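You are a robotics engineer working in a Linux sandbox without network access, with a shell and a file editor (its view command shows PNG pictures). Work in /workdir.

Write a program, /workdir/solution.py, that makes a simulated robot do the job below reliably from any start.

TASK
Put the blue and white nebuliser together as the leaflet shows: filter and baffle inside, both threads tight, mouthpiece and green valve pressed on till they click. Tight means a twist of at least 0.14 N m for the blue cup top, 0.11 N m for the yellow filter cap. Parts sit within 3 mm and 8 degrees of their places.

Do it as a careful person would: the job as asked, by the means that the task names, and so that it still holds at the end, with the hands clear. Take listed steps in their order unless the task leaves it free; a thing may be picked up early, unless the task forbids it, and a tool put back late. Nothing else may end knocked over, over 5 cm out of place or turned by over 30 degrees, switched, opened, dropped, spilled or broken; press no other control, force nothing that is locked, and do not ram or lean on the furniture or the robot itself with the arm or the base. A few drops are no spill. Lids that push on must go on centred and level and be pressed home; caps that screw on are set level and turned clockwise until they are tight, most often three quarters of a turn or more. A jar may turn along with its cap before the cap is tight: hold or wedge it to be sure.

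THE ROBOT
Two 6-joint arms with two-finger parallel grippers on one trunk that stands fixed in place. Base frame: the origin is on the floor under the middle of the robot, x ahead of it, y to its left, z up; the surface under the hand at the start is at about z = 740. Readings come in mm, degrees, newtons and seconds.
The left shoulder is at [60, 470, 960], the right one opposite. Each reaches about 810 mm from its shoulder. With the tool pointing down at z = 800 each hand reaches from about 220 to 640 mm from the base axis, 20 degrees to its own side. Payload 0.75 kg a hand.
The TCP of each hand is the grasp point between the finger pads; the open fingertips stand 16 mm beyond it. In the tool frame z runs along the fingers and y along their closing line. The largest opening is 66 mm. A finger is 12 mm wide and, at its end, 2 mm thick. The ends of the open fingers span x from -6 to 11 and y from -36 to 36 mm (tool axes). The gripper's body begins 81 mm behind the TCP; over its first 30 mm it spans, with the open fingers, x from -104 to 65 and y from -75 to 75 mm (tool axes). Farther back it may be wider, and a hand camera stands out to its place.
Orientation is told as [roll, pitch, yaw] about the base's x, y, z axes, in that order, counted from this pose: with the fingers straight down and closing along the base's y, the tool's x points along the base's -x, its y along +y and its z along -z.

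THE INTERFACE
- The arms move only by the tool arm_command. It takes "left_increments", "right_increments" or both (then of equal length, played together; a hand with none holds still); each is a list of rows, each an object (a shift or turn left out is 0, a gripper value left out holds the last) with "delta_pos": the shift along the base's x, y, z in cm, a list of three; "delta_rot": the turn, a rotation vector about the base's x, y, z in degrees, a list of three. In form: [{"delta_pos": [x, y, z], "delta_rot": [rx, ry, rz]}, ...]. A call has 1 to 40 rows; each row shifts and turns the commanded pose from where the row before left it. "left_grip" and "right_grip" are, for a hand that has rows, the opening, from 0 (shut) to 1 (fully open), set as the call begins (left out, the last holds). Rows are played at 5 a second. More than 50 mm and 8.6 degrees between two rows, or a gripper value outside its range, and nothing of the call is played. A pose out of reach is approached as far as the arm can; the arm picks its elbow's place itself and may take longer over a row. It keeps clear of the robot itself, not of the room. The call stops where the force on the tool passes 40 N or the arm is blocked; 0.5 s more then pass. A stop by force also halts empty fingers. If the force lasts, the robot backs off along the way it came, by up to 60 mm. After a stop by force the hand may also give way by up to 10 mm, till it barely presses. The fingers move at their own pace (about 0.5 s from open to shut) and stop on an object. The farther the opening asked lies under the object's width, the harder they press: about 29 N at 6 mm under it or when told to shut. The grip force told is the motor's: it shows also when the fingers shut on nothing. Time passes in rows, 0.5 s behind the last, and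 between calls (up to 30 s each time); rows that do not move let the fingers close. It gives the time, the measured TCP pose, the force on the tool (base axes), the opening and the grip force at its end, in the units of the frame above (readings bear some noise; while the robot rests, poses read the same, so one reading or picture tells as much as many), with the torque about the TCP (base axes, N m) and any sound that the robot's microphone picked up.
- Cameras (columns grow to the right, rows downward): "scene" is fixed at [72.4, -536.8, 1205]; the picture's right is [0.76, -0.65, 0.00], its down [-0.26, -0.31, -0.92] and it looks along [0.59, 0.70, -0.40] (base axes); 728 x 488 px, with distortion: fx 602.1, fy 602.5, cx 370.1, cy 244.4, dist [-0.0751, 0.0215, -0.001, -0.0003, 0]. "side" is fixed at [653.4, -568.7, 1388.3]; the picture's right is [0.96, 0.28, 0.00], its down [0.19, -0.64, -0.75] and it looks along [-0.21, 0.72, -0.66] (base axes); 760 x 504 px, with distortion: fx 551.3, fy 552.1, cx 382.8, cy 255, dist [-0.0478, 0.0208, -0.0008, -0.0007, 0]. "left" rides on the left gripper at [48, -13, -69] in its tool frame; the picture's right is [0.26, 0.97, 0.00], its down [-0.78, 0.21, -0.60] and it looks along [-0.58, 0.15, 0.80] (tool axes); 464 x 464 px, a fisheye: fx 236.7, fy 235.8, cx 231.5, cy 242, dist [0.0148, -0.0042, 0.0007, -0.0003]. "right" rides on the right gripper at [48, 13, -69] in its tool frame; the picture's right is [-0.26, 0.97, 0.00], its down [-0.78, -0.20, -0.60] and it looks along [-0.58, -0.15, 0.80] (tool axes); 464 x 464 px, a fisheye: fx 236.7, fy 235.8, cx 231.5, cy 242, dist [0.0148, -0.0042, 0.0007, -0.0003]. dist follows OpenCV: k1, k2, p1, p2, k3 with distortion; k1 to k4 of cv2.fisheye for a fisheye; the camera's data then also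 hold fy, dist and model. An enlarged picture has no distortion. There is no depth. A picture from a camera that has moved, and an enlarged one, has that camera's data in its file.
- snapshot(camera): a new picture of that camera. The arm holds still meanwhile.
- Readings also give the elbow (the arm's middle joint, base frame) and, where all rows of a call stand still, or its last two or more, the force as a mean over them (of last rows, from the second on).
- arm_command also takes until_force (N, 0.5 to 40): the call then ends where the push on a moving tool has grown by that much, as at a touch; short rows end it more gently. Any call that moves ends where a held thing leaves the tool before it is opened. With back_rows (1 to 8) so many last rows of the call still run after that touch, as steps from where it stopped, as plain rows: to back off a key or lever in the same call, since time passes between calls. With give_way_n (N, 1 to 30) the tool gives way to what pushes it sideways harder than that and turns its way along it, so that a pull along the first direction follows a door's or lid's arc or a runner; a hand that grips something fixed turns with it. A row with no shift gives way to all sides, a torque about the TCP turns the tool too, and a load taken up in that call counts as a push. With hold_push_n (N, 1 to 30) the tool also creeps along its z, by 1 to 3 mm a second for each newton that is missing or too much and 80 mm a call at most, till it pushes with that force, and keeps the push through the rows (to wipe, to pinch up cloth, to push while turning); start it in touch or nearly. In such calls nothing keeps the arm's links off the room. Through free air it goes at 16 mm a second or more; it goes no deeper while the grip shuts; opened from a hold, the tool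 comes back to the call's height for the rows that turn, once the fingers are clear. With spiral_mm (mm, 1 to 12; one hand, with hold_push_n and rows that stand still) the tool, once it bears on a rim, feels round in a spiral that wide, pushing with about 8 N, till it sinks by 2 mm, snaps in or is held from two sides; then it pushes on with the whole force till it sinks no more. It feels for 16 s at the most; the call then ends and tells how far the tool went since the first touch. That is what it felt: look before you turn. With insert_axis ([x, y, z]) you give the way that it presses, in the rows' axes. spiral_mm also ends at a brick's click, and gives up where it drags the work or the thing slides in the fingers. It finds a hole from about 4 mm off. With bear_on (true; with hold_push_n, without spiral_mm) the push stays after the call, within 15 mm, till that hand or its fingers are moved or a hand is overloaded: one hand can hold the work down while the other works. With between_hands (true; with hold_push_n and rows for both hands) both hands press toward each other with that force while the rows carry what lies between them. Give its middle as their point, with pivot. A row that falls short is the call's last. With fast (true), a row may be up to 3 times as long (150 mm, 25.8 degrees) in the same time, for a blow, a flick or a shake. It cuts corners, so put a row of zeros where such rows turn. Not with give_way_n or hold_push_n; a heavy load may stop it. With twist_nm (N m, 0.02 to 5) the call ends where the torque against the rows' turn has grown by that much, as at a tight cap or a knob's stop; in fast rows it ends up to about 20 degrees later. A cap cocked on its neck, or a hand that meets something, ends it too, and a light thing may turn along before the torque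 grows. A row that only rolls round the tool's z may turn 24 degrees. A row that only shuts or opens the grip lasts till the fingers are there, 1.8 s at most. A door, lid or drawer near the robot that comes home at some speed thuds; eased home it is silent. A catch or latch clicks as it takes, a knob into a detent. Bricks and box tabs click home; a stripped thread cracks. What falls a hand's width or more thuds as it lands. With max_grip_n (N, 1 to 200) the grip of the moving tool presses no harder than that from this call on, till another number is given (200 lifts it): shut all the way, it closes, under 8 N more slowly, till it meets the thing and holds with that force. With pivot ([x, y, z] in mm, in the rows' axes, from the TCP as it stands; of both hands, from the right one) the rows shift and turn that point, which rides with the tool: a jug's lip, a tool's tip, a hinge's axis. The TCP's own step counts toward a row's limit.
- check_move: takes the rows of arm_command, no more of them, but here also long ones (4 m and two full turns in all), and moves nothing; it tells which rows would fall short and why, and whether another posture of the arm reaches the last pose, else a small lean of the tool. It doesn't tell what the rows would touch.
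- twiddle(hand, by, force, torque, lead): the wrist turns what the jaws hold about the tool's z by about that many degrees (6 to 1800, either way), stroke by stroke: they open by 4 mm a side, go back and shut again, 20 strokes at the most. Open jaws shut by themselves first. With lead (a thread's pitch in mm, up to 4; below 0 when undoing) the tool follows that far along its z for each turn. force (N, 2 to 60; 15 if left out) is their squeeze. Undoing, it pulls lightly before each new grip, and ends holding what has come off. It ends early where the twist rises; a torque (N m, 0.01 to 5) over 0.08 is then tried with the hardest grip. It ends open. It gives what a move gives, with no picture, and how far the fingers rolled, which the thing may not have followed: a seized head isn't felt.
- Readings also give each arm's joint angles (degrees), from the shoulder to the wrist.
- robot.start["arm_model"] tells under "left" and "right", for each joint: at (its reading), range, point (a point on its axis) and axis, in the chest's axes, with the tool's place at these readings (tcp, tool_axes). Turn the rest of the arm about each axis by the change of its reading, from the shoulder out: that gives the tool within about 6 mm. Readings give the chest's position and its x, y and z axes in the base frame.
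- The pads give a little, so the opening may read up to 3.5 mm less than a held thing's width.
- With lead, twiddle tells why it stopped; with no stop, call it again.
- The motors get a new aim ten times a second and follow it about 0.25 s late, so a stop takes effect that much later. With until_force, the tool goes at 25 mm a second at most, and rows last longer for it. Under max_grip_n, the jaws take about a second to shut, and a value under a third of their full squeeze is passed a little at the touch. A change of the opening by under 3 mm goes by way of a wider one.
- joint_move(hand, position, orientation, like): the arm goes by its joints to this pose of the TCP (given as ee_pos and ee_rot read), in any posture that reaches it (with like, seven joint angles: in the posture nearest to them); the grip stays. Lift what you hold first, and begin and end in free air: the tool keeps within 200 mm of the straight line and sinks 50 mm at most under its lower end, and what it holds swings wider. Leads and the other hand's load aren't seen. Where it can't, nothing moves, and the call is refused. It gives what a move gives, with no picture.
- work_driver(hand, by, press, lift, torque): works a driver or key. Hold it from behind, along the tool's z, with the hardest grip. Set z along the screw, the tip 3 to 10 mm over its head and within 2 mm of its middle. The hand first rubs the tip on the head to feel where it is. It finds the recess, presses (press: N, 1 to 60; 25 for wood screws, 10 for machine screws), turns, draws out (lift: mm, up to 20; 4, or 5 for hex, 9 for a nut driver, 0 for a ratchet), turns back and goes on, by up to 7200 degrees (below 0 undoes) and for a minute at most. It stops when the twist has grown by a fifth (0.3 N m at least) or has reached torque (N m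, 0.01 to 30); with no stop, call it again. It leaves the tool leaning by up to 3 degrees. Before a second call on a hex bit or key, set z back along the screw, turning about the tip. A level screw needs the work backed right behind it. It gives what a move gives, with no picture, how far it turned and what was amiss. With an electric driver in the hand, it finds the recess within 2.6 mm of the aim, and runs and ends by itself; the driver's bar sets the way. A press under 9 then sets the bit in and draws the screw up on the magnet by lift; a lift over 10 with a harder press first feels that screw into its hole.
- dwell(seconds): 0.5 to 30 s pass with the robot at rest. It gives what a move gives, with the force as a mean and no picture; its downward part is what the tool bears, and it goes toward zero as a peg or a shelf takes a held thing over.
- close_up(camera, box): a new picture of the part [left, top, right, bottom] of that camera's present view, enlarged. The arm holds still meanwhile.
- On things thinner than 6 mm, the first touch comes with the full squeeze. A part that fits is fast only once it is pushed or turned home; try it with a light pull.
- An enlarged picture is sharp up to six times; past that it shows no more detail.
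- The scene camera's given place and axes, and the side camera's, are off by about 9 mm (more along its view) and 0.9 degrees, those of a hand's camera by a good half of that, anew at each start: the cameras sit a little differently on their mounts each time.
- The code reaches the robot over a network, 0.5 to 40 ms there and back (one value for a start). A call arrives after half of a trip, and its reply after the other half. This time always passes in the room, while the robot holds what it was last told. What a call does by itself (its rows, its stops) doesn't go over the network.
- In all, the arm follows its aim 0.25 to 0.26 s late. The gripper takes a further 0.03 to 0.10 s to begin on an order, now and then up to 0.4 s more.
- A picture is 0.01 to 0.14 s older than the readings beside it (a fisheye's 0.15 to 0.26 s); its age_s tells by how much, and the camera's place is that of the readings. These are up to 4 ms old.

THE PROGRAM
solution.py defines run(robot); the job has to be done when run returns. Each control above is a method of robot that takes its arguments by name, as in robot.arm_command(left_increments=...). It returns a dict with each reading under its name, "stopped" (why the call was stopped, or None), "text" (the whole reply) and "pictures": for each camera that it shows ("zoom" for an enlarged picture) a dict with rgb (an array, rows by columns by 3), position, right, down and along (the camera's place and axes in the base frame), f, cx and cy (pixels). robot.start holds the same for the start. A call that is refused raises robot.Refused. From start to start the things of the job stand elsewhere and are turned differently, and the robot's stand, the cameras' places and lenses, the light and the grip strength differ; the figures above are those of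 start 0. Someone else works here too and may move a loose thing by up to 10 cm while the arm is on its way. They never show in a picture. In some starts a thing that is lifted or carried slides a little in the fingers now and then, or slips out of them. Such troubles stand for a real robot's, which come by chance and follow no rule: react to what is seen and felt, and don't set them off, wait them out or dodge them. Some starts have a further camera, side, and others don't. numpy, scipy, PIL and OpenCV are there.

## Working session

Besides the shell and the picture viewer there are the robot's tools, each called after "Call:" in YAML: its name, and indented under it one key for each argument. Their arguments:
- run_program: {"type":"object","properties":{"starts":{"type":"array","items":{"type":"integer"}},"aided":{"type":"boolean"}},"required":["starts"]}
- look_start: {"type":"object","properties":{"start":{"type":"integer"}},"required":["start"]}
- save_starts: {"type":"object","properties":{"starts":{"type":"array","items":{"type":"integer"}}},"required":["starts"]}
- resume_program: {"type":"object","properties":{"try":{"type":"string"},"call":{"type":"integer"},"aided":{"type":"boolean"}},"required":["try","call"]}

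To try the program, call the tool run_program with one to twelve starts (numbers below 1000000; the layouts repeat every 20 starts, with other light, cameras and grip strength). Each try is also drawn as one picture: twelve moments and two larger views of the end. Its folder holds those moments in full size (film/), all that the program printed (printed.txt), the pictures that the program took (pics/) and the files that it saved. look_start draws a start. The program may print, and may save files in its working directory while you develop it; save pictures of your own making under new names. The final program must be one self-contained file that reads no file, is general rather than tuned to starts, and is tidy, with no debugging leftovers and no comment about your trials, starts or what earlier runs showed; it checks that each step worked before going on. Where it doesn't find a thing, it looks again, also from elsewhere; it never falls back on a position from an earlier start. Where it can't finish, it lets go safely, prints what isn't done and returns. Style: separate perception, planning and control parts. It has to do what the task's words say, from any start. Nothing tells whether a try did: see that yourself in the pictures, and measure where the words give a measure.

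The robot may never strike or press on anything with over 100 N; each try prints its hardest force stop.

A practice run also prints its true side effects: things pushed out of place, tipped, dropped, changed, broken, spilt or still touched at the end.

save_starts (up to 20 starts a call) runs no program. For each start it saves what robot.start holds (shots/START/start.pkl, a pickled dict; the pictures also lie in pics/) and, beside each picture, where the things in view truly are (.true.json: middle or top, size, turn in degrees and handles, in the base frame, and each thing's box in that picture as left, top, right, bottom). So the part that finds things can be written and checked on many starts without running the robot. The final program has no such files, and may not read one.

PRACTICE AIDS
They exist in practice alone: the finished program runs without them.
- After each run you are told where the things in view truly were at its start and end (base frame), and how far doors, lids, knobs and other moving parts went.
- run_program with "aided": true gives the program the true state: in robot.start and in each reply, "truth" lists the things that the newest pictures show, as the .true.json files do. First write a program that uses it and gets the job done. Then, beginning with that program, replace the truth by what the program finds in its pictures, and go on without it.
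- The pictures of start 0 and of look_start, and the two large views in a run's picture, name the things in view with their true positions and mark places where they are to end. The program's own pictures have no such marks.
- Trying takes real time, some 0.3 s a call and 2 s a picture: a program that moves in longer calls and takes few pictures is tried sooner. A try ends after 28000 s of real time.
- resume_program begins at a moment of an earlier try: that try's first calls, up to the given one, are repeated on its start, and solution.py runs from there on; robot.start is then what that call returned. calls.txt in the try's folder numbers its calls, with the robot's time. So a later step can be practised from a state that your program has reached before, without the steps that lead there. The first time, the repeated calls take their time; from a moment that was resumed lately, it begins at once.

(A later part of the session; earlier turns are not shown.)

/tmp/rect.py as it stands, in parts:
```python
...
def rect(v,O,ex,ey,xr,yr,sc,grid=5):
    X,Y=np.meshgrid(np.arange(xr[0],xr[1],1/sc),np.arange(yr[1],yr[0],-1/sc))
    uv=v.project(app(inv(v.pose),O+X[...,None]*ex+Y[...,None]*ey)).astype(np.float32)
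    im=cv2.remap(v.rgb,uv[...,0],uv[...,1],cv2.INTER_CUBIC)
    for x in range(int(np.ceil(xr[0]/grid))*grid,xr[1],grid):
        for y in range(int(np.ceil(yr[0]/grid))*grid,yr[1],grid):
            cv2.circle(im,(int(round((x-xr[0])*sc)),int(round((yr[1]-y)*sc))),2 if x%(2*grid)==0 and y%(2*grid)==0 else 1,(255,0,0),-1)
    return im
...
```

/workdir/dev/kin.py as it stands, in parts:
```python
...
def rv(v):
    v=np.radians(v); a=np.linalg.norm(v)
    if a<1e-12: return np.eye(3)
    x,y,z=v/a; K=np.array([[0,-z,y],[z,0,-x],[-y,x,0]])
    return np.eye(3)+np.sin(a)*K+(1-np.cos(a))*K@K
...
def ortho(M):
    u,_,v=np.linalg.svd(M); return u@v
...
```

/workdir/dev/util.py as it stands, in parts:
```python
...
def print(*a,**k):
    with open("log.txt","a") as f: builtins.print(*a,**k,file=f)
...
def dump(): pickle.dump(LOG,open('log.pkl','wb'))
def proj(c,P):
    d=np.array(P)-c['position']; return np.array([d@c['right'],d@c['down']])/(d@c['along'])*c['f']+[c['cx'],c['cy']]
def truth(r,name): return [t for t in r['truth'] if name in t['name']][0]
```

View /tmp/a.png

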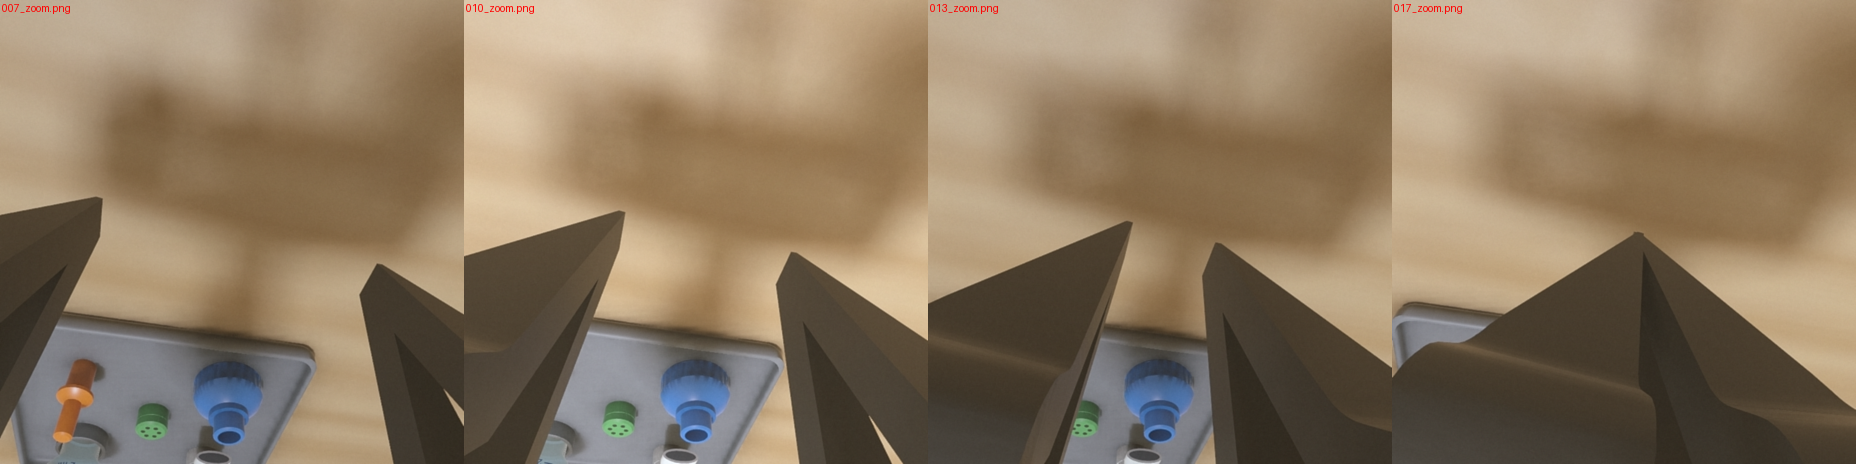

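View /tmp/b.png

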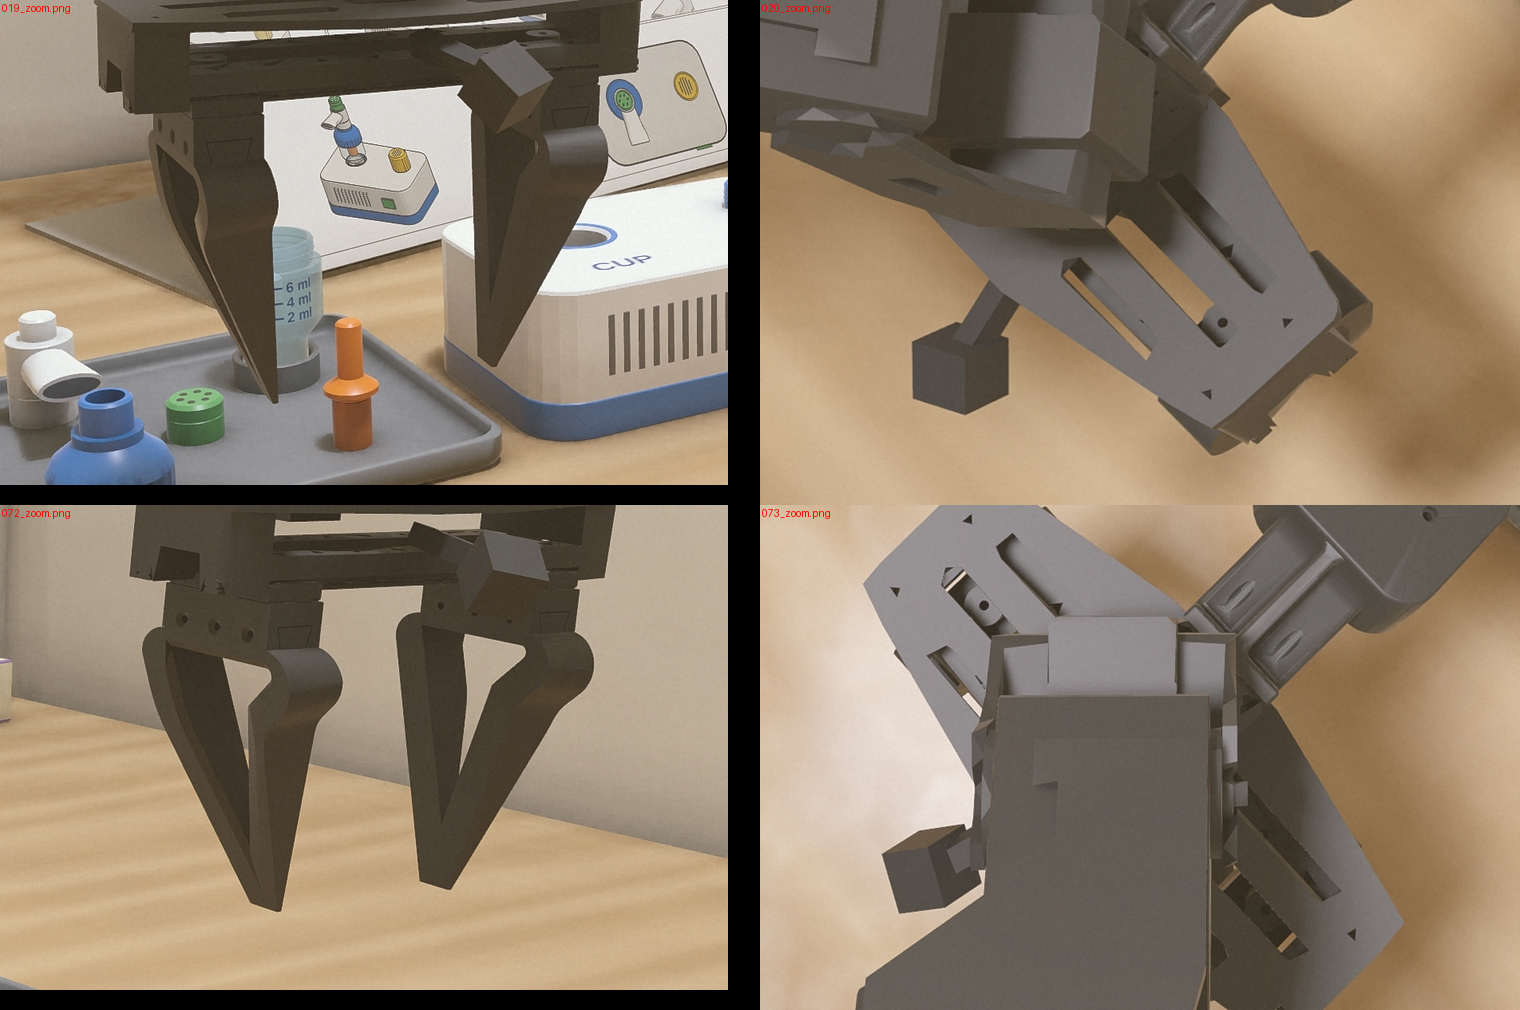

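```bash
cd /workdir; cat > dev/vis.py <<'EOF'
import numpy as np, cv2
from scipy.spatial import ConvexHull
from kin import rv, lg, ortho
UP=np.array([0,0,1.])
def T(R=np.eye(3),p=(0,0,0)):
    M=np.eye(4); M[:3,:3]=R; M[:3,3]=p; return M
def inv(M): return T(M[:3,:3].T,-M[:3,:3].T@M[:3,3])
def app(M,P): return np.asarray(P,float)@M[:3,:3].T+M[:3,3]
def unit(v): return v/(np.linalg.norm(v,axis=-1,keepdims=True)+1e-12)
def nudge(x): return T(rv(x[3:6]),x[:3])
def upright(x,y,z,yaw=0.): return T(rv([0,0,yaw]),[x,y,z])

class View:
    def __init__(s,pic):
        s.rgb=pic['rgb']; s.h,s.w=s.rgb.shape[:2]
        s.pose=T(ortho(np.array([pic['right'],pic['down'],pic['along']],float).T),pic['position'])
        s.f=np.array([pic['f'],pic.get('fy',pic['f'])]); s.c=np.array([pic['cx'],pic['cy']])
        s.fish=pic.get('model')=='fisheye'; s.k=pic.get('dist')
        g=np.log(cv2.GaussianBlur(s.rgb.astype(np.float32),(0,0),0.7)+12)
        s.tone=cv2.merge([g.mean(2),g[...,0]-g[...,2],g[...,1]-(g[...,0]+g[...,2])/2])
        s.free=np.zeros((s.h,s.w),np.uint8); s.free[3:-3,3:-3]=1
        if s.fish:
            v,u=np.mgrid[:s.h,:s.w]; s.free[np.hypot(u-s.c[0],v-s.c[1])>1.05*s.f[0]]=0
    def project(s,P):
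        x,y,z=P[...,0],P[...,1],P[...,2]
        if s.fish:
            r=np.hypot(x,y)+1e-9; a=np.arctan2(r,z); b=a*a; k=s.k
            g=a*(1+b*(k[0]+b*(k[1]+b*(k[2]+b*k[3]))))/r
            return np.stack([x*g,y*g],-1)*s.f+s.c
        z=np.maximum(z,1.); x=x/z; y=y/z
        if s.k is not None:
            k1,k2,p1,p2,k3=s.k; r=np.minimum(x*x+y*y,2); g=1+r*(k1+r*(k2+r*k3))
            x,y=x*g+2*p1*x*y+p2*(r+2*x*x),y*g+p1*(r+2*y*y)+2*p2*x*y
        return np.stack([x,y],-1)*s.f+s.c
    def ray(s,uv):
        uv=np.asarray(uv,np.float64).reshape(-1,2); m=(uv-s.c)/s.f
        if s.fish:
            r=np.hypot(*m.T)+1e-9; a=r.copy(); k=s.k
            for _ in range(5): b=a*a; a=r/(1+b*(k[0]+b*(k[1]+b*(k[2]+b*k[3]))))
            return np.c_[m*(np.sin(a)/r)[:,None],np.cos(a)]
        if s.k is not None: m=cv2.undistortPoints(m[:,None],np.eye(3),np.array(s.k,float))[:,0]
        return unit(np.c_[m,np.ones(len(m))])
    def sample(s,uv,img=None):
        uv=uv.astype(np.float32)
        return cv2.remap(s.tone if img is None else img,uv[...,0],uv[...,1],cv2.INTER_LINEAR,borderMode=cv2.BORDER_REPLICATE)
    def inside(s,uv,mask):
        u=np.clip(np.round(uv[...,0]),0,s.w-1).astype(int); v=np.clip(np.round(uv[...,1]),0,s.h-1).astype(int)
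        return mask[v,u]>0
    def cover(s,shape,M,grow=0):
        m=np.zeros((s.h,s.w),np.uint8)
        for hull in shape.hulls:
            P=app(M,hull); P=P[P[:,2]>3]
            if len(P)>2:
                uv=np.clip(s.project(P),-4000,4000)
                cv2.fillConvexPoly(m,cv2.convexHull(np.round(uv).astype(np.int32)),1)
        return cv2.dilate(m,cv2.getStructuringElement(cv2.MORPH_ELLIPSE,(2*grow+1,)*2)) if grow else m

ANY=(0,0,0)
KEYS=dict(white=(1,-.6,0),blue=(0,-1,0),yellow=(0,.7,.7),orange=(0,1,-.3),green=(0,0,1),clear=(0,-.8,1),dark=(-1,0,0),grey=(0,-1,0),plain=ANY)
def key(name): return unit(np.array(KEYS[name],float))

class Lathe:
    """profile rows: r, z, crease weight"""
    def __init__(s,profile,colour,at=(0,0,0),core=(0,0),name='',solid=True,outline=1.):
        p=np.array(profile,float); s.r,s.z,s.crease=p.T; s.at=np.array(at,float); s.core=np.array(core,float)
        s.key=key(colour); s.name=name; s.outline=outline
        s.normal=unit(np.c_[np.diff(s.z),-np.diff(s.r)])
        s.grid=np.zeros((int((s.z.max()-s.z.min())*10)+12,int(s.r.max()*10)+8),np.uint8); s.z0=s.z.min()-.5
        pts=np.c_[s.r*10,(s.z-s.z0)*10]; pts[s.r==0,0]=-5
        if solid:
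            cv2.fillPoly(s.grid,[np.round(pts).astype(np.int32)],1); s.grid=cv2.erode(s.grid,np.ones((5,5),np.uint8))
        s.base,s.out,s.share=perimeter(s.core,s.r.max())
        ring=lambda i:s.at+s.base+s.r[i]*s.out+s.z[i]*UP
        s.hulls=[np.r_[ring(i),ring(i+1)] for i in range(len(p)-1) if s.normal[i,0]>.01]
    def contains(s,P):
        Q=P-s.at; d=np.abs(Q[...,:2])-s.core
        r=np.hypot(np.maximum(d[...,0],0),np.maximum(d[...,1],0))
        return s.grid[np.clip((Q[...,2]-s.z0)*10,0,len(s.grid)-1).astype(int),np.minimum(r*10,s.grid.shape[1]-1).astype(int)]>0
    def edges(s,eye):
        eye=eye-s.at; rel=eye-s.base; far=(rel*s.out).sum(1); out=[]
        facing=[nr*(far-s.r[i])+nz*(eye[2]-s.z[i])>0 for i,(nr,nz) in enumerate(s.normal)]
        along=np.cross(UP,s.out)
        for i in range(1,len(s.r)-1):
            a,b=s.normal[i-1],s.normal[i]; m=a+b; convex=a[0]*b[1]-a[1]*b[0]>0
            rim=(facing[i-1]!=facing[i])&convex; fold=facing[i-1]&facing[i]&(s.crease[i]>0)
            P=s.at+s.base+s.r[i]*s.out+s.z[i]*UP; N=m[0]*s.out+m[1]*UP
            length=s.share[:,0]+s.r[i]*s.share[:,1]
            for sel,k,w in((rim,s.key,s.outline),(fold,ANY,s.crease[i])):
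                if sel.any(): out.append(pack(P[sel],along[sel],N[sel],k,w*length[sel],(s.name,i,i),s.out[sel],0))
        for corner in ([(1,1),(1,-1),(-1,1),(-1,-1)] if s.core.any() else [(0,0)]):
            c=np.r_[s.core*corner,0]; e=eye-c; D=np.hypot(e[0],e[1])+1e-9
            for i,(nr,nz) in enumerate(s.normal):
                if nr<.05: continue
                cs=(s.r[i]-nz*(e[2]-s.z[i])/nr)/D
                if abs(cs)>=1: continue
                dr,dz=s.r[i+1]-s.r[i],s.z[i+1]-s.z[i]; L=np.hypot(dr,dz); n=int(np.ceil(L/1.5)); t=(np.arange(n)+.5)/n
                for sg in(1,-1):
                    a=np.arctan2(e[1],e[0])+sg*np.arccos(cs); u=np.array([np.cos(a),np.sin(a),0])
                    if (u[:2]*corner<0).any(): continue
                    P=s.at+c+np.outer(s.r[i]+t*dr,u)+np.outer(s.z[i]+t*dz,UP)
                    out.append(pack(P,(dr*u+dz*UP)/L,nr*u+nz*UP,s.key,s.outline*L/n,(s.name,i,i+1),u,t))
        return out
def perimeter(core,r):
    n=int(np.clip(r*.9,7,16)); base=[];out=[];share=[]
    signs=[(1,1),(-1,1),(-1,-1),(1,-1)]
    for k in range(4):
        c,d=core*signs[k],core*signs[(k+1)%4]
        for a in (k+(np.arange(n)+.5)/n)*np.pi/2: base.append(c); out.append((np.cos(a),np.sin(a))); share.append((0,np.pi/2/n))
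        L=np.linalg.norm(d-c); m=int(np.ceil(L/4)); a=(k+1)*np.pi/2
        for t in (np.arange(m)+.5)/max(m,1): base.append(c+t*(d-c)); out.append((np.cos(a),np.sin(a))); share.append((L/m,0))
    z=np.zeros((len(base),1)); return np.c_[base,z],np.c_[out,z],np.array(share)
TAGS={}
def pack(P,tangent,normal,k,weight,tag=None,u=(0,0,0),t=0):
    E=np.empty((len(P),18)); E[:,:3]=P; E[:,3:6]=tangent; E[:,6:9]=normal; E[:,9:12]=k; E[:,12]=weight
    E[:,13]=TAGS.setdefault(tag,len(TAGS)); E[:,14:17]=u; E[:,17]=t
    return E
class Mark:
    """closed line of a colour change; colour lies inside (side=1) or outside (side=-1)"""
    hulls=[]
    def __init__(s,r,at,colour,side=1,core=(0,0),wall=False,name='',weight=1.):
        s.r=r; s.at=np.array(at,float); s.core=np.array(core,float)
        base,s.out,share=perimeter(s.core,r); s.P=base+r*s.out+at; s.wall=wall; s.name=name
        s.E=pack(s.P,np.cross(UP,s.out),side*(UP if wall else s.out),key(colour),weight*(share[:,0]+r*share[:,1]),(name,0,0),s.out,0)
    def contains(s,P): return False
    def edges(s,eye):
        return [s.E[(unit(eye-s.P)*(s.out if s.wall else UP)).sum(1)>.12]]
class Block:
    """convex hull of points"""
    def __init__(s,points,colour,name='',keep=None):
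        s.V=np.array(points,float); H=ConvexHull(s.V); s.planes=H.equations; s.key=key(colour); s.name=name
        s.sides=[(*sorted(set(H.simplices[f])&set(H.simplices[g])),f,g) for f,nb in enumerate(H.neighbors) for g in nb if f<g and H.equations[f,:3]@H.equations[g,:3]<.9999]
        s.hulls=[np.concatenate([np.linspace(s.V[a],s.V[b],8) for a,b,_,_ in s.sides])]; s.keep=keep
    def contains(s,P): return (P@s.planes[:,:3].T+s.planes[:,3]).max(-1)<-.25
    def edges(s,eye):
        facing=s.planes[:,:3]@eye+s.planes[:,3]>0; out=[]
        for a,b,f,g in s.sides:
            if facing[f]!=facing[g]:
                d=s.V[b]-s.V[a]; L=np.linalg.norm(d); n=int(np.ceil(L/1.)); t=(np.arange(n)+.5)/n; P=s.V[a]+np.outer(t,d)
                ok=s.keep(P) if s.keep else slice(None)
                out.append(pack(P,d/L,s.planes[f,:3]+s.planes[g,:3],s.key,L/n,(s.name,a,b),(0,0,0),t)[ok])
        return out
STEPS=0.6*1.13**np.arange(46)
class Shape:
    def __init__(s,*pieces):
        s.pieces=pieces; s.hulls=[h for p in pieces for h in p.hulls]
        s.points=np.concatenate(s.hulls); s.size=np.linalg.norm(np.ptp(s.points,axis=0))
    def hits(s,P,d):
        Q=P[:,None]+d[:,None]*STEPS[STEPS<s.size][:,None]; h=np.zeros(Q.shape[:2],bool)
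        for p in s.pieces: h|=p.contains(Q)
        return h.any(1)
    def edges(s,eye):
        E=np.concatenate([e for p in s.pieces for e in p.edges(eye)]); E=E[E[:,12]>0]
        E=E[~s.hits(E[:,:3],unit(eye-E[:,:3]))]
        d=unit(E[:,:3]-eye); n=unit(E[:,6:9]-d*(E[:,6:9]*d).sum(1,keepdims=True))
        mark=np.isin(E[:,13],[p.E[0,13] for p in s.pieces if isinstance(p,Mark)])
        own=s.hits(E[:,:3]+.4*n,d)&~mark&E[:,9:12].any(1)
        E[own,9:12]=0; E[own,12]*=.5
        return E

class Term:
    """the edges of one shape in one view"""
    def __init__(s,view,shape,mask=None,weight=1.):
        s.view=view; s.shape=shape; s.mask=view.free if mask is None else mask; s.weight=weight
    def search(s,M,reach):
        """reach: angle in degrees"""
        v=s.view; E=s.shape.edges(inv(M)[:3,3]); P=app(M,E[:,:3]); uv=v.project(P)
        s.total=E[:,12].sum()
        t=v.project(app(M,E[:,:3]+.05*E[:,3:6]))-uv; n=unit(np.c_[t[:,1],-t[:,0]])
        n*=np.sign((n*(v.project(app(M,E[:,:3]+.05*E[:,6:9]))-uv)).sum(1))[:,None]
        s.scale=v.f[0]*np.pi/180; R=int(max(4,np.ceil(reach*s.scale)))+2
        ok=v.inside(uv,s.mask)&(P[:,2]>10)&(np.linalg.norm(n,axis=1)>.5)
        s.E,s.uv,s.n=E[ok],uv[ok],n[ok]; s.w=s.E[:,12]*np.linalg.norm(t[ok],axis=1)/.05
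        s.at=np.zeros((0,1)); s.power=np.zeros((0,1))
        if not ok.any(): return
        o=np.arange(-R,R+1.); line=s.uv[:,None]+s.n[:,None]*o[:,None]; side=np.c_[-s.n[:,1],s.n[:,0]][:,None]*1.5
        a,b,c=v.sample(line-side),v.sample(line),v.sample(line+side); m=(a+b+c)/3
        d=m[:,:-2]-m[:,2:]; cross=np.linalg.norm((a-c)[:,1:-1],axis=2)
        k=s.E[:,9:12]; size=np.linalg.norm(d*[1,1,1.5],axis=2)
        g=np.where(k.any(1)[:,None],np.minimum(size,2*(d*k[:,None]).sum(2)),size)
        peak=(g[:,1:-1]>g[:,:-2])&(g[:,1:-1]>=g[:,2:])&v.inside(line[:,2:-2],s.mask)
        p=np.where(peak,np.maximum(g[:,1:-1]-.8*cross[:,1:-1]-.012,0),0)
        best=np.argsort(-p,axis=1)[:,:5]; take=lambda A:np.take_along_axis(A,best,1)
        l,mid,r=take(g[:,:-2]),take(g[:,1:-1]),take(g[:,2:]); p=take(p)
        s.at=o[2:-2][best]+np.clip(.5*(l-r)/np.minimum(l-2*mid+r,-1e-6),-.5,.5); s.power=p/(p+.06)
    def offsets(s,M): return (s.n*(s.view.project(app(M,s.E[:,:3]))-s.uv)).sum(1)
    def match(s,M,blur):
        d=s.offsets(M); sg=max(blur*s.scale,.6); e=s.at-d[:,None]
        p=s.power**2*np.exp(-.5*(e/sg)**2); tot=p.sum(1); s.conf=tot/(tot+.04)
        s.res=(p*e).sum(1)/(tot+1e-12)
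        s.score=(s.conf*s.w).sum()/(s.w.sum()+1e-9); s.seen=s.E[:,12].sum()/(s.total+1e-9)
        return d,s.res,s.weight*s.conf*s.w/25/sg**2
def align(terms,place,sigma,reaches=(3,1,.4),x=None):
    sigma=np.array(sigma,float); x=np.zeros(len(sigma)) if x is None else np.array(x,float)
    for reach in reaches:
        for t,M in zip(terms,place(x)): t.search(M,reach)
        for blur in reach*np.array([.5,.4,.3,.25,.2,.15]):
            H=np.diag(sigma**-2.); g=-x/sigma**2
            here=place(x); moved=[place(x+.01*e) for e in np.eye(len(x))]
            for i,t in enumerate(terms):
                d,res,w=t.match(here[i],blur)
                J=np.stack([(t.offsets(m[i])-d)/.01 if not np.array_equal(m[i],here[i]) else 0*d for m in moved],1)
                H+=J.T@(J*w[:,None]); g+=J.T@(w*res)
            x=x+1.3*np.linalg.solve(H,g)
    for t,M in zip(terms,place(x)): t.match(M,reaches[-1]*.25)
    return x,np.linalg.inv(H)
def draw(terms,Ms,up=2,img=None):
    v=terms[0].view; im=cv2.resize(v.rgb,None,fx=up,fy=up,interpolation=cv2.INTER_CUBIC) if img is None else img
    for t,M in zip(terms,Ms):
        if t.view is not v or not len(t.E): continue
        uv=(v.project(app(M,t.E[:,:3]))+.5)*up-.5
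        for p,c,k in zip(uv,t.conf,t.E[:,9:12]):
            cv2.circle(im,(int(p[0]*8),int(p[1]*8)),7,((0,255,0) if k.any() else (0,255,255)) if c>.4 else (255,0,0),-1,cv2.LINE_AA,3)
    return im
EOF
cat > dev/shapes.py <<'EOF'
from vis import *
G=dict(
 filter=[(0,0,0),(7,0,0),(8,1,0),(8,23,.5),(7,24,0),(0,24,0)],
 cap=[(0,23,0),(13,23,0),(13,0,0),(15.4,0,0),(15.9,.6,0),(15.9,24.2,.5),(13.8,27,.5),(0,27,0)],
 cup=[(0,0,0),(12.5,0,0),(13.5,1,0),(13.5,18,0),(20.5,26.5,0),(20.5,51,.5),(17.5,51,0),(17.5,61.3,0),(16.8,62,0),(15,62,.5),(15,27,0),(0,27,0)],
 nozzle=[(0,27,0),(4,27,0),(4,44,.5),(2.5,46,.5),(0,46,0)],
 baffle=[(0,0,0),(7.5,0,0),(7.5,19.5,0),(10.5,22,0),(10.5,23.8,0),(5,28,0),(5,48.8,.3),(3.8,50,.3),(0,50,0)],
 top=[(7,26,0),(18,11,0),(18,0,0),(21.8,0,0),(22.3,.6,0),(22.3,12.5,.3),(21,16.5,0),(17.5,21,0),(12.5,24.5,0),(12.5,28,.5),(9.5,28,0),(9.5,39,.3),(8.5,40,0),(7,40,1),(7,26,0)],
 mouth=[(0,0,0),(12.5,0,0),(13,.5,0),(13,34,.5),(7,34,0),(7,42,.3),(5.8,43,0),(0,43,0)],
 valve=[(0,0,0),(10.5,0,0),(11,.5,0),(11,14.3,.5),(9.3,16,.5),(0,16,0)],
 body=[(0,0,0),(23,0,0),(24,1,0),(24,60.5,1),(22.5,62,0),(0,62,0)],
 socket=[(9,62,0),(12,62,0),(12,72,0),(11,73,0),(9,73,1),(9,62,0)],
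 tray=[(0,0,0),(11,0,0),(14,3,0),(14,11,0),(13,12.6,0),(11.5,13,0),(10,12.6,0),(9,11,0),(8,4,0),(0,4,0)],
 ring_out=[(17.5,62,0)],ring_in=[(15.5,62,0)],band=[(24,14,0)],
)
AT=dict(socket=np.array([45.,8,0]),hole=np.array([-40.,8,0]),body=np.array([61.,32.5,0]),tray1=np.array([81.,71,0]),tray2=np.array([41.,71,0]))
import os,pickle
if os.path.exists('/workdir/dev/geom.pkl'): G,AT=pickle.load(open('/workdir/dev/geom.pkl','rb'))
def build():
    L=lambda n,c,**k:Lathe(G[n],c,name=n,**k)
    M=lambda n,c,at,**k:Mark(G[n][0][0],at+UP*G[n][0][1],c,name=n,**k)
    core=AT['body'][:2]
    return dict(filter=Shape(L('filter','white')),cap=Shape(L('cap','yellow')),cup=Shape(L('cup','clear')),baffle=Shape(L('baffle','orange')),
      top=Shape(L('top','blue')),mouth=Shape(L('mouth','white')),valve=Shape(L('valve','green')),
      compressor=Shape(L('body','plain',core=core),L('socket','blue',at=AT['socket']),M('ring_out','blue',AT['hole']),M('ring_in','blue',AT['hole'],side=-1),M('band','blue',np.zeros(3),core=core,wall=True)),
      tray1=Shape(L('tray','grey',core=AT['tray1'][:2])),tray2=Shape(L('tray','grey',core=AT['tray2'][:2])))
NAMES={'nebuliser compressor':'compressor','white air filter':'filter','medicine cup':'cup','orange baffle':'baffle','yellow filter cap':'cap','blue cup top':'top','white mouthpiece':'mouth','green valve cap':'valve','nebuliser parts tray':'tray1','air filter tray':'tray2'}
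def true_poses(truth):
    out={}
    for t in truth:
        n=NAMES.get(t['name'])
        if n: out[n]=upright(*t['centre'][:2],t['foot_top_z'][0],t['yaw'])@T(p=[0,{'compressor':1.5,'mouth':17}.get(n,0),0])
    return out
EOF
cat > /tmp/t1.py <<'EOF'
import sys; sys.path.insert(0,'/workdir/dev')
from shapes import *; import time
S=build(); ims=[]
for run,i in(('004_start6',0),('004_start16',0),('004_start6',8),('004_start16',8)):
    L=pickle.load(open(f'runs/{run}/log.pkl','rb')); Z=[r['pictures']['zoom'] for n,k,r in L if n=='close_up']; P=true_poses(L[0][2]['truth'])
    v=View(Z[i]); names=['compressor'] if i==0 else ['tray1','cup','baffle','top','mouth','valve']; terms=[Term(v,S[n]) for n in names]
    place=lambda x:[inv(v.pose@nudge(x))@P[n] for n in names]
    t0=time.time(); x,C=align(terms,place,[6,6,6,.6,.6,.6],(2.5,1,.4,.15)); print(x.round(2),[round(t.score,2) for t in terms],time.time()-t0)
    ims.append(draw(terms,place(x),1))
cv2.imwrite('/tmp/a.png',np.vstack([np.hstack(ims[:2]),np.hstack(ims[2:])])[...,::-1])
EOF
python3 /tmp/t1.py
```

```text
[ 1.28 -6.66 -4.99  0.75  0.15 -0.74] [np.float64(0.73)] 0.08572602272033691
[-9.12 16.98  5.77  0.89  0.34  0.14] [np.float64(0.8)] 0.11044168472290039
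[  9.61 -11.79 -12.37   0.54  -0.41  -0.59] [np.float64(0.94), np.float64(0.67), np.float64(0.93), np.float64(0.93), np.float64(0.72), np.float64(0.91)] 0.24335479736328125
[0. 0. 0. 0. 0. 0.] [np.float64(0.0), np.float64(0.0), np.float64(0.0), np.float64(0.0), np.float64(0.0), np.float64(0.0)] 0.13107538223266602
```

View /tmp/a.png

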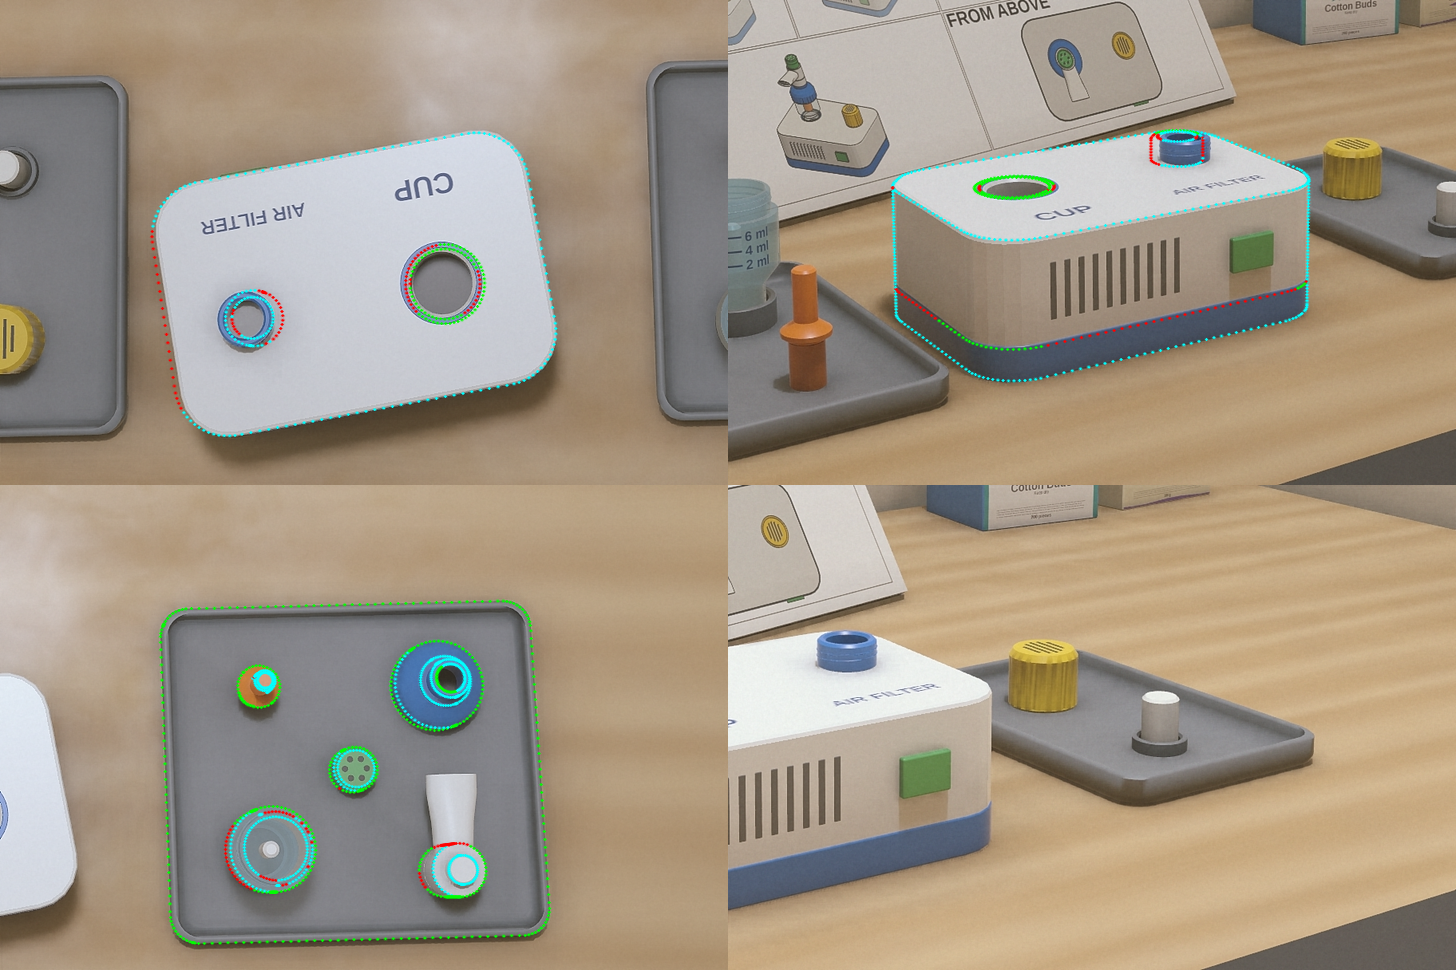

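```bash
cd /workdir; python3 - <<'EOF'
s=open('dev/vis.py').read()
a=s.index("        E=np.concatenate([e for p in s.pieces"); b=s.index("class Term:")
s=s[:a]+'''        out=[]
        for p in s.pieces:
            E=p.edges(eye)
            if not E: continue
            E=np.concatenate(E); E=E[E[:,12]>0]
            E=E[~s.hits(E[:,:3],unit(eye-E[:,:3]),s.pieces)]
            d=unit(E[:,:3]-eye); n=unit(E[:,6:9]-d*(E[:,6:9]*d).sum(1,keepdims=True))
            own=s.hits(E[:,:3]+.4*n,d,[p])&E[:,9:12].any(1)
            E[own,9:12]=0; E[own,12]*=.5; out.append(E)
        return np.concatenate(out)

'''+s[b:]
s=s.replace("def hits(s,P,d):","def hits(s,P,d,pieces):").replace("for p in s.pieces: h|=","for p in pieces: h|=")
open('dev/vis.py','w').write(s)
s=open('dev/shapes.py').read()
s=s.replace("[45.,8,0]","[48.5,8,0]").replace("[-40.,8,0]","[-40.5,8,0]").replace("band=[(24,14,0)]","band=[(24,13,0)]")
open('dev/shapes.py','w').write(s)
EOF
cat > dev/bundle.py <<'EOF'
import sys; sys.path.insert(0,'/workdir/dev')
import shapes, vis
from shapes import *
np.set_printoptions(suppress=True,linewidth=170,precision=2)
G0={k:np.array(v,float) for k,v in G.items()}; AT0={k:v.copy() for k,v in AT.items()}
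for k in G: G[k]=np.array(G[k],float)
S=build(); groups=[]
for run in('004_start6','004_start16','004_start9'):
    L=pickle.load(open(f'runs/{run}/log.pkl','rb')); P=true_poses(L[0][2]['truth'])
    for cam in('scene','side'):
        v=View(L[0][2]['pictures'][cam]); names=list(P)
        Z=[View(r['pictures']['zoom']) for n,k,r in L if n=='close_up' and k['camera']==cam]
        W=[z for z in Z if z.f[0]<2200]
        terms=[Term(z,S[n]) for z in W for n in names]
        place=lambda x:[inv(v.pose@nudge(x))@P[n] for z in W for n in names]
        x,C=align(terms,place,[6,6,6,.6,.6,.6],(2.5,1,.4,.15)); print(run,cam,x,np.mean([t.score for t in terms if t.seen>.3]))
        groups.append(dict(run=run,pose=v.pose@nudge(x),Z=Z,P=P,x=x))
idx={}; 
def ix(k): return idx.setdefault(k,len(idx))
val={}
OWN={'socket':'socket','ring_out':'hole','ring_in':'hole'}
for it,reach in enumerate([.15,.15,.1,.1,.08,.06,.05,.05]):
    S=build(); tags={v:k for k,v in vis.TAGS.items()}; H=np.zeros((900,900)); g=np.zeros(900); sc=[]
    for gi,gr in enumerate(groups):
        for v in gr['Z']:
            for n,Pn in gr['P'].items():
                M=inv(gr['pose'])@Pn; uv=v.project(M[:3,3])
                if not(-300<uv[0]<v.w+300 and -300<uv[1]<v.h+300): continue
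                mask=v.free.copy()
                for m,Pm in gr['P'].items():
                    Mm=inv(gr['pose'])@Pm
                    if m!=n and 'tray' not in m and ('tray' in n or np.linalg.norm(Mm[:3,3])<np.linalg.norm(M[:3,3])): mask[v.cover(S[m],Mm,3)>0]=0
                t=Term(v,S[n],mask); t.search(M,reach)
                if len(t.E)<10: continue
                tags={v_:k for k,v_ in vis.TAGS.items()}
                d,res,w=t.match(M,reach*.35); sc.append(t.score)
                cols={}
                for k in range(6): cols[ix(('cam',gi,k))]=(t.offsets(inv(nudge(.01*np.eye(6)[k]))@M)-d)/.01
                JP=np.stack([(t.offsets(M@nudge(.01*np.eye(6)[k]))-d)/.01 for k in range(6)],1)
                for k in(0,1,5): cols[ix(('obj',gr['run'],n,k))]=JP[:,k]
                Jr=(JP[:,:3]*t.E[:,14:17]).sum(1)
                def add(k,c): cols[ix(k)]=cols.get(ix(k),0)+c
                for tg in np.unique(t.E[:,13]):
                    name,a,b=tags[int(tg)]; sel=t.E[:,13]==tg; f=t.E[:,17]
                    for vi,wt in((a,1-f),(b,f)):
                        add(('g',name,vi,0),sel*wt*Jr); add(('g',name,vi,1),sel*wt*JP[:,2])
                    if name in OWN:
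                        for k in(0,1): add(('at',OWN[name],k),sel*JP[:,k])
                    if name in('body','band'):
                        for k in(0,1): add(('at','body',k),sel*JP[:,k]*np.sign(t.E[:,k])*(abs(t.E[:,k])>AT['body'][k]))
                I=np.array(list(cols)); J=np.stack(list(cols.values()),1)
                H[np.ix_(I,I)]+=J.T@(J*w[:,None]); g[I]+=J.T@(w*res)
    N=len(idx); H=H[:N,:N]; g=g[:N]
    for k,i in idx.items():
        sg={'cam':(8 if k[-1]<3 else .8),'obj':.3,'g':.3,'at':2}[k[0]]
        if k[0]=='g' and (G0[k[1]][k[2],k[3]]==0 or (k[3]==1 and k[1] not in('body','tray') and G0[k[1]][k[2],1]==G0[k[1]][:,1].max() and k[1]!='band' and 'ring' not in k[1])): sg=.02
        cur=val.get(k,groups[k[1]]['x'][k[2]] if k[0]=='cam' else 0); val[k]=cur
        H[i,i]+=1/sg**2; g[i]-=cur/sg**2
    dx=np.linalg.solve(H,g)*1.2
    for k,i in idx.items():
        val[k]+=dx[i]
        if k[0]=='cam': groups[k[1]]['pose']=groups[k[1]]['pose']@nudge(dx[i]*np.eye(6)[k[2]])
        if k[0]=='obj':
            P=[gr for gr in groups if gr['run']==k[1]][0]['P']; P[k[2]]=P[k[2]]@nudge(dx[i]*np.eye(6)[k[3]])
        if k[0]=='g' and not (k[3]==0 and G0[k[1]][k[2],0]==0): G[k[1]][k[2],k[3]]+=dx[i]
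        if k[0]=='at': AT[k[1]][k[2]]+=dx[i]
    print(it,np.mean(sc),abs(dx).max())
for k in G: print(k,[(round(float(a),1),round(float(b),1)) for a,b,c in G[k]])
print(AT)
print({k[1:]:round(v,2) for k,v in val.items() if k[0]=='obj' and abs(v)>.5})
pickle.dump([(gr['run'],gr['pose'],gr['P']) for gr in groups],open('/tmp/cams.pkl','wb'))
EOF
time python3 dev/bundle.py
```

```text
004_start6 scene [ 12.15  -5.81 -12.44   0.89  -0.55  -0.6 ] 0.8510872212773622
004_start6 side [0. 0. 0. 0. 0. 0.] nan
004_start16 scene [ 3.8   7.95 -3.3   0.33 -0.43  0.16] 0.656810991511912
004_start16 side [ 5.48 -6.94  2.81 -0.66 -0.58 -0.29] 0.7745024910749068
004_start9 scene [-15.35  -2.84  -2.4    0.6    0.74  -0.16] 0.6054831814358123
004_start9 side [ 4.07 -3.66 -2.41  0.14 -0.3   0.08] 0.784853474669538
0 0.7027946756254287 18.214344016618195
1 0.7484702529252852 11.968276068528754
2 0.7510934312672056 3.679662304813959
3 0.7606993170664119 11.14206655544655
4 0.7581172696374022 10.059952978876524
5 0.7552116041061915 5.349939560933205
6 0.7362797275106128 1.6416811362258745
7 0.7386409211479605 1.9133624892980474
filter [(0.0, 0.0), (7.0, -0.0), (7.9, 1.1), (8.0, 22.8), (6.9, 24.0), (0.0, 24.0)]
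cap [(0.0, 23.0), (13.0, 23.0), (13.0, 0.0), (15.2, 0.0), (15.9, 0.6), (15.9, 23.7), (14.1, 27.0), (0.0, 27.0)]
cup [(0.0, 0.0), (12.5, 0.0), (13.8, 1.0), (13.2, 19.0), (20.3, 27.5), (20.5, 51.8), (17.4, 51.0), (17.1, 61.1), (16.4, 62.0), (15.5, 62.0), (15.0, 27.0), (0.0, 27.0)]
nozzle [(0.0, 27.0), (4.0, 27.0), (4.0, 44.0), (2.5, 46.0), (0.0, 46.0)]
baffle [(0.0, 0.0), (7.2, 0.0), (7.3, 19.6), (10.4, 22.1), (10.4, 23.9), (4.9, 28.0), (4.8, 48.7), (4.0, 50.0), (0.0, 50.0)]
top [(7.0, 26.0), (18.0, 11.0), (18.1, 0.0), (21.2, 0.0), (22.4, 0.8), (22.4, 12.8), (20.5, 17.3), (17.2, 20.5), (12.3, 24.3), (12.5, 28.0), (9.3, 28.0), (9.4, 38.8), (8.5, 40.0), (6.8, 40.0), (7.0, 26.0)]
mouth [(0.0, 0.0), (12.2, 0.0), (13.0, 0.5), (13.0, 33.5), (7.0, 34.0), (7.0, 41.8), (5.9, 43.0), (0.0, 43.0)]
valve [(0.0, 0.0), (10.4, 0.0), (10.7, 0.1), (10.9, 14.4), (9.5, 16.0), (0.0, 16.0)]
body [(0.0, 0.0), (22.2, 0.0), (23.4, 0.7), (23.0, 60.1), (22.0, 61.7), (0.0, 62.0)]
socket [(9.0, 62.0), (11.7, 62.1), (12.0, 71.7), (10.7, 73.0), (8.7, 73.0), (9.0, 62.0)]
tray [(0.0, 0.0), (12.0, 0.0), (13.5, 3.2), (14.1, 11.0), (12.9, 12.8), (11.5, 13.0), (10.4, 12.7), (9.5, 11.0), (8.0, 4.0), (0.0, 4.0)]
ring_out [(18.3, 62.0)]
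ring_in [(15.6, 62.1)]
band [(23.7, 13.1)]
{'socket': array([50.06,  7.95,  0.  ]), 'hole': array([-37.92,   7.91,   0.  ]), 'body': array([62.08, 34.5 ,  0.  ]), 'tray1': array([81., 71.,  0.]), 'tray2': array([41., 71.,  0.])}
{('004_start6', 'compressor', 1): np.float64(-1.48), ('004_start6', 'cup', 0): np.float64(-0.64), ('004_start6', 'tray2', 0): np.float64(1.14), ('004_start16', 'compressor', 1): np.float64(-1.47), ('004_start9', 'compressor', 1): np.float64(-1.05)}
numpy/_core/fromnumeric.py:3860: RuntimeWarning: Mean of empty slice.
  return _methods._mean(a, axis=axis, dtype=dtype,
numpy/_core/_methods.py:144: RuntimeWarning: invalid value encountered in scalar divide
  ret = ret.dtype.type(ret / rcount)

real	0m28.676s
user	0m28.241s
sys	0m0.499s
```

```bash
cd /workdir; python3 - <<'EOF'
s=open('dev/shapes.py').read()
a=s.index("G=dict("); b=s.index("import os,pickle")
s=s[:a]+'''G=dict(
 filter=[(0,0,0),(6.9,0,0),(8,1.1,0),(8,22.8,.5),(6.9,24,0),(0,24,0)],
 cap=[(0,23,0),(13,23,0),(13,0,0),(15.2,0,0),(15.9,.7,0),(15.9,23.7,.5),(14.1,27,.5),(0,27,0)],
 cup=[(0,0,0),(12.5,0,0),(13.4,1,0),(13.4,19,0),(20.4,27.5,0),(20.4,51.8,.5),(17.4,51.8,0),(17.2,61.1,0),(16.4,62,0),(15.5,62,.5),(15.5,27,0),(0,27,0)],
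 nozzle=[(0,27,0),(4,27,0),(4,44,.5),(2.5,46,.5),(0,46,0)],
 baffle=[(0,0,0),(7.3,0,0),(7.3,19.6,0),(10.4,22.1,0),(10.4,23.9,0),(4.9,28,0),(4.9,48.7,.3),(4,50,.3),(0,50,0)],
 top=[(6.8,26,0),(18,11,0),(18,0,0),(21.4,0,0),(22.4,.8,0),(22.4,12.8,.3),(20.5,17.3,0),(17.2,20.5,0),(12.4,24.3,0),(12.5,28,.5),(9.4,28,0),(9.4,38.8,.3),(8.4,40,0),(6.8,40,1),(6.8,26,0)],
 mouth=[(0,0,0),(12.3,0,0),(13,.6,0),(13,33.5,.5),(7,34,0),(7,41.8,.3),(5.9,43,0),(0,43,0)],
 valve=[(0,0,0),(10.4,0,0),(10.9,.5,0),(10.9,14.4,.5),(9.5,16,.5),(0,16,0)],
 body=[(0,0,0),(22.2,0,0),(23.4,.8,0),(23.4,13,0),(23,13.1,0),(23,60.2,1),(21.8,62,0),(0,62,0)],
 socket=[(8.7,62,0),(11.9,62,0),(11.9,71.7,0),(10.7,73,0),(8.7,73,1),(8.7,62,0)],
 tray=[(0,0,0),(12,0,0),(13.6,3,0),(14,11,0),(13,12.7,0),(11.5,13,0),(10.3,12.7,0),(9.4,11,0),(8,4,0),(0,4,0)],
 ring_out=[(18.3,62,0)],ring_in=[(15.6,62,0)],band=[(23.4,13.1,0)],
)
AT=dict(socket=np.array([50.,8,0]),hole=np.array([-38.,8,0]),body=np.array([62.,34.5,0]),tray1=np.array([81.,71,0]),tray2=np.array([41.,71,0]))
'''+s[b:]
s=s.replace("'compressor':1.5,","")
open('dev/shapes.py','w').write(s)
s=open('dev/bundle.py').read()
s=s.replace("        terms=[Term(z,S[n])","        if not W: continue\n        terms=[Term(z,S[n])")
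open('dev/bundle.py','w').write(s)
EOF
python3 dev/bundle.py | tail -22
cat > /tmp/t2.py <<'EOF'
import sys; sys.path.insert(0,'/workdir/dev'); sys.path.insert(0,'/tmp')
from shapes import *; from rect import rect
C=pickle.load(open('/tmp/cams.pkl','rb')); ims=[]
def get(gi,cam,name):
    run,pose,P=C[gi]; L=pickle.load(open(f'runs/{run}/log.pkl','rb')); Z=[View(r['pictures']['zoom']) for n,k,r in L if n=='close_up' and k['camera']==cam]
    v=min(Z,key=lambda z:np.linalg.norm(z.project((inv(pose)@P[name])[:3,3])-[z.w/2,z.h/2])); v.pose=pose; return v,P[name]
v,P=get(0,'scene','mouth'); ims.append(rect(v,app(P,[0,0,26]),P[:3,0],P[:3,1],(-25,25),(-55,20),8))
for gi,cam in((2,'side'),(4,'side'),(3,'scene')):
    v,P=get(gi,cam,'mouth'); print(inv(P)@v.pose[:,3]); ims.append(rect(v,app(P,[0,0,0]),P[:3,1],P[:3,2],(-55,20),(-15,60),6).repeat(1,0))
ims=[cv2.copyMakeBorder(i,0,600-i.shape[0],0,0,0) for i in ims]
cv2.imwrite('/tmp/a.png',np.hstack(ims)[...,::-1])
EOF
python3 /tmp/t2.py
```

```text
2 0.8133754819279783 1.1512585196709884
3 0.8238241732576075 1.1435755792818223
4 0.8011836834687402 1.1110126304671188
5 0.7990495662348347 1.1045000371525338
6 0.7785790323648255 0.545150727911755
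7 0.7788499931437143 0.9381816712036467
filter [(0.0, 0.0), (6.9, -0.0), (7.9, 1.2), (8.0, 22.8), (7.0, 24.0), (0.0, 24.0)]
cap [(0.0, 23.0), (13.0, 23.0), (13.0, -0.0), (15.1, 0.0), (15.9, 0.7), (15.9, 23.8), (14.1, 27.0), (0.0, 27.0)]
cup [(0.0, 0.0), (12.5, 0.0), (13.6, 1.0), (13.4, 19.4), (20.4, 27.8), (20.5, 51.9), (17.3, 51.8), (17.1, 61.0), (16.6, 62.0), (15.4, 62.0), (15.5, 27.0), (0.0, 27.0)]
nozzle [(0.0, 27.0), (4.0, 27.0), (4.0, 44.0), (2.5, 46.0), (0.0, 46.0)]
baffle [(0.0, 0.0), (7.3, 0.0), (7.3, 19.7), (10.3, 22.0), (10.4, 23.8), (4.9, 28.0), (4.8, 48.8), (4.0, 50.0), (0.0, 50.0)]
top [(6.8, 26.0), (18.0, 11.0), (18.1, 0.0), (21.1, 0.0), (22.4, 0.8), (22.4, 12.8), (20.2, 17.7), (17.1, 20.4), (12.3, 24.3), (12.5, 27.9), (9.3, 28.0), (9.4, 38.8), (8.5, 40.0), (6.8, 40.0), (6.8, 26.0)]
mouth [(0.0, 0.0), (12.1, 0.0), (13.0, 0.4), (13.0, 33.5), (6.9, 34.0), (7.0, 41.9), (5.9, 43.0), (0.0, 43.0)]
valve [(0.0, 0.0), (10.4, 0.0), (10.7, 0.1), (10.9, 14.4), (9.5, 16.0), (0.0, 16.0)]
body [(0.0, 0.0), (21.8, 0.0), (23.0, 0.7), (23.0, 13.0), (22.9, 13.1), (22.6, 60.0), (21.9, 61.7), (0.0, 62.0)]
socket [(8.7, 62.0), (11.7, 62.2), (12.0, 71.6), (10.7, 73.0), (8.6, 73.0), (8.7, 62.0)]
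tray [(0.0, 0.0), (12.0, 0.0), (13.2, 1.9), (14.0, 11.7), (13.1, 12.8), (11.5, 13.0), (10.7, 12.8), (9.3, 11.0), (8.0, 4.0), (0.0, 4.0)]
ring_out [(18.3, 62.1)]
ring_in [(15.6, 62.2)]
band [(23.2, 13.1)]
{'socket': array([50.04,  7.96,  0.  ]), 'hole': array([-37.87,   7.96,   0.  ]), 'body': array([62.32, 34.87,  0.  ]), 'tray1': array([81., 71.,  0.]), 'tray2': array([41., 71.,  0.])}
{}
[ 462.79272161 -228.80390334  942.30255982    1.        ]
[ 728.51827385 -228.43394695  796.33877856    1.        ]
[-237.18649955 -666.185442    365.71853435    1.        ]
```

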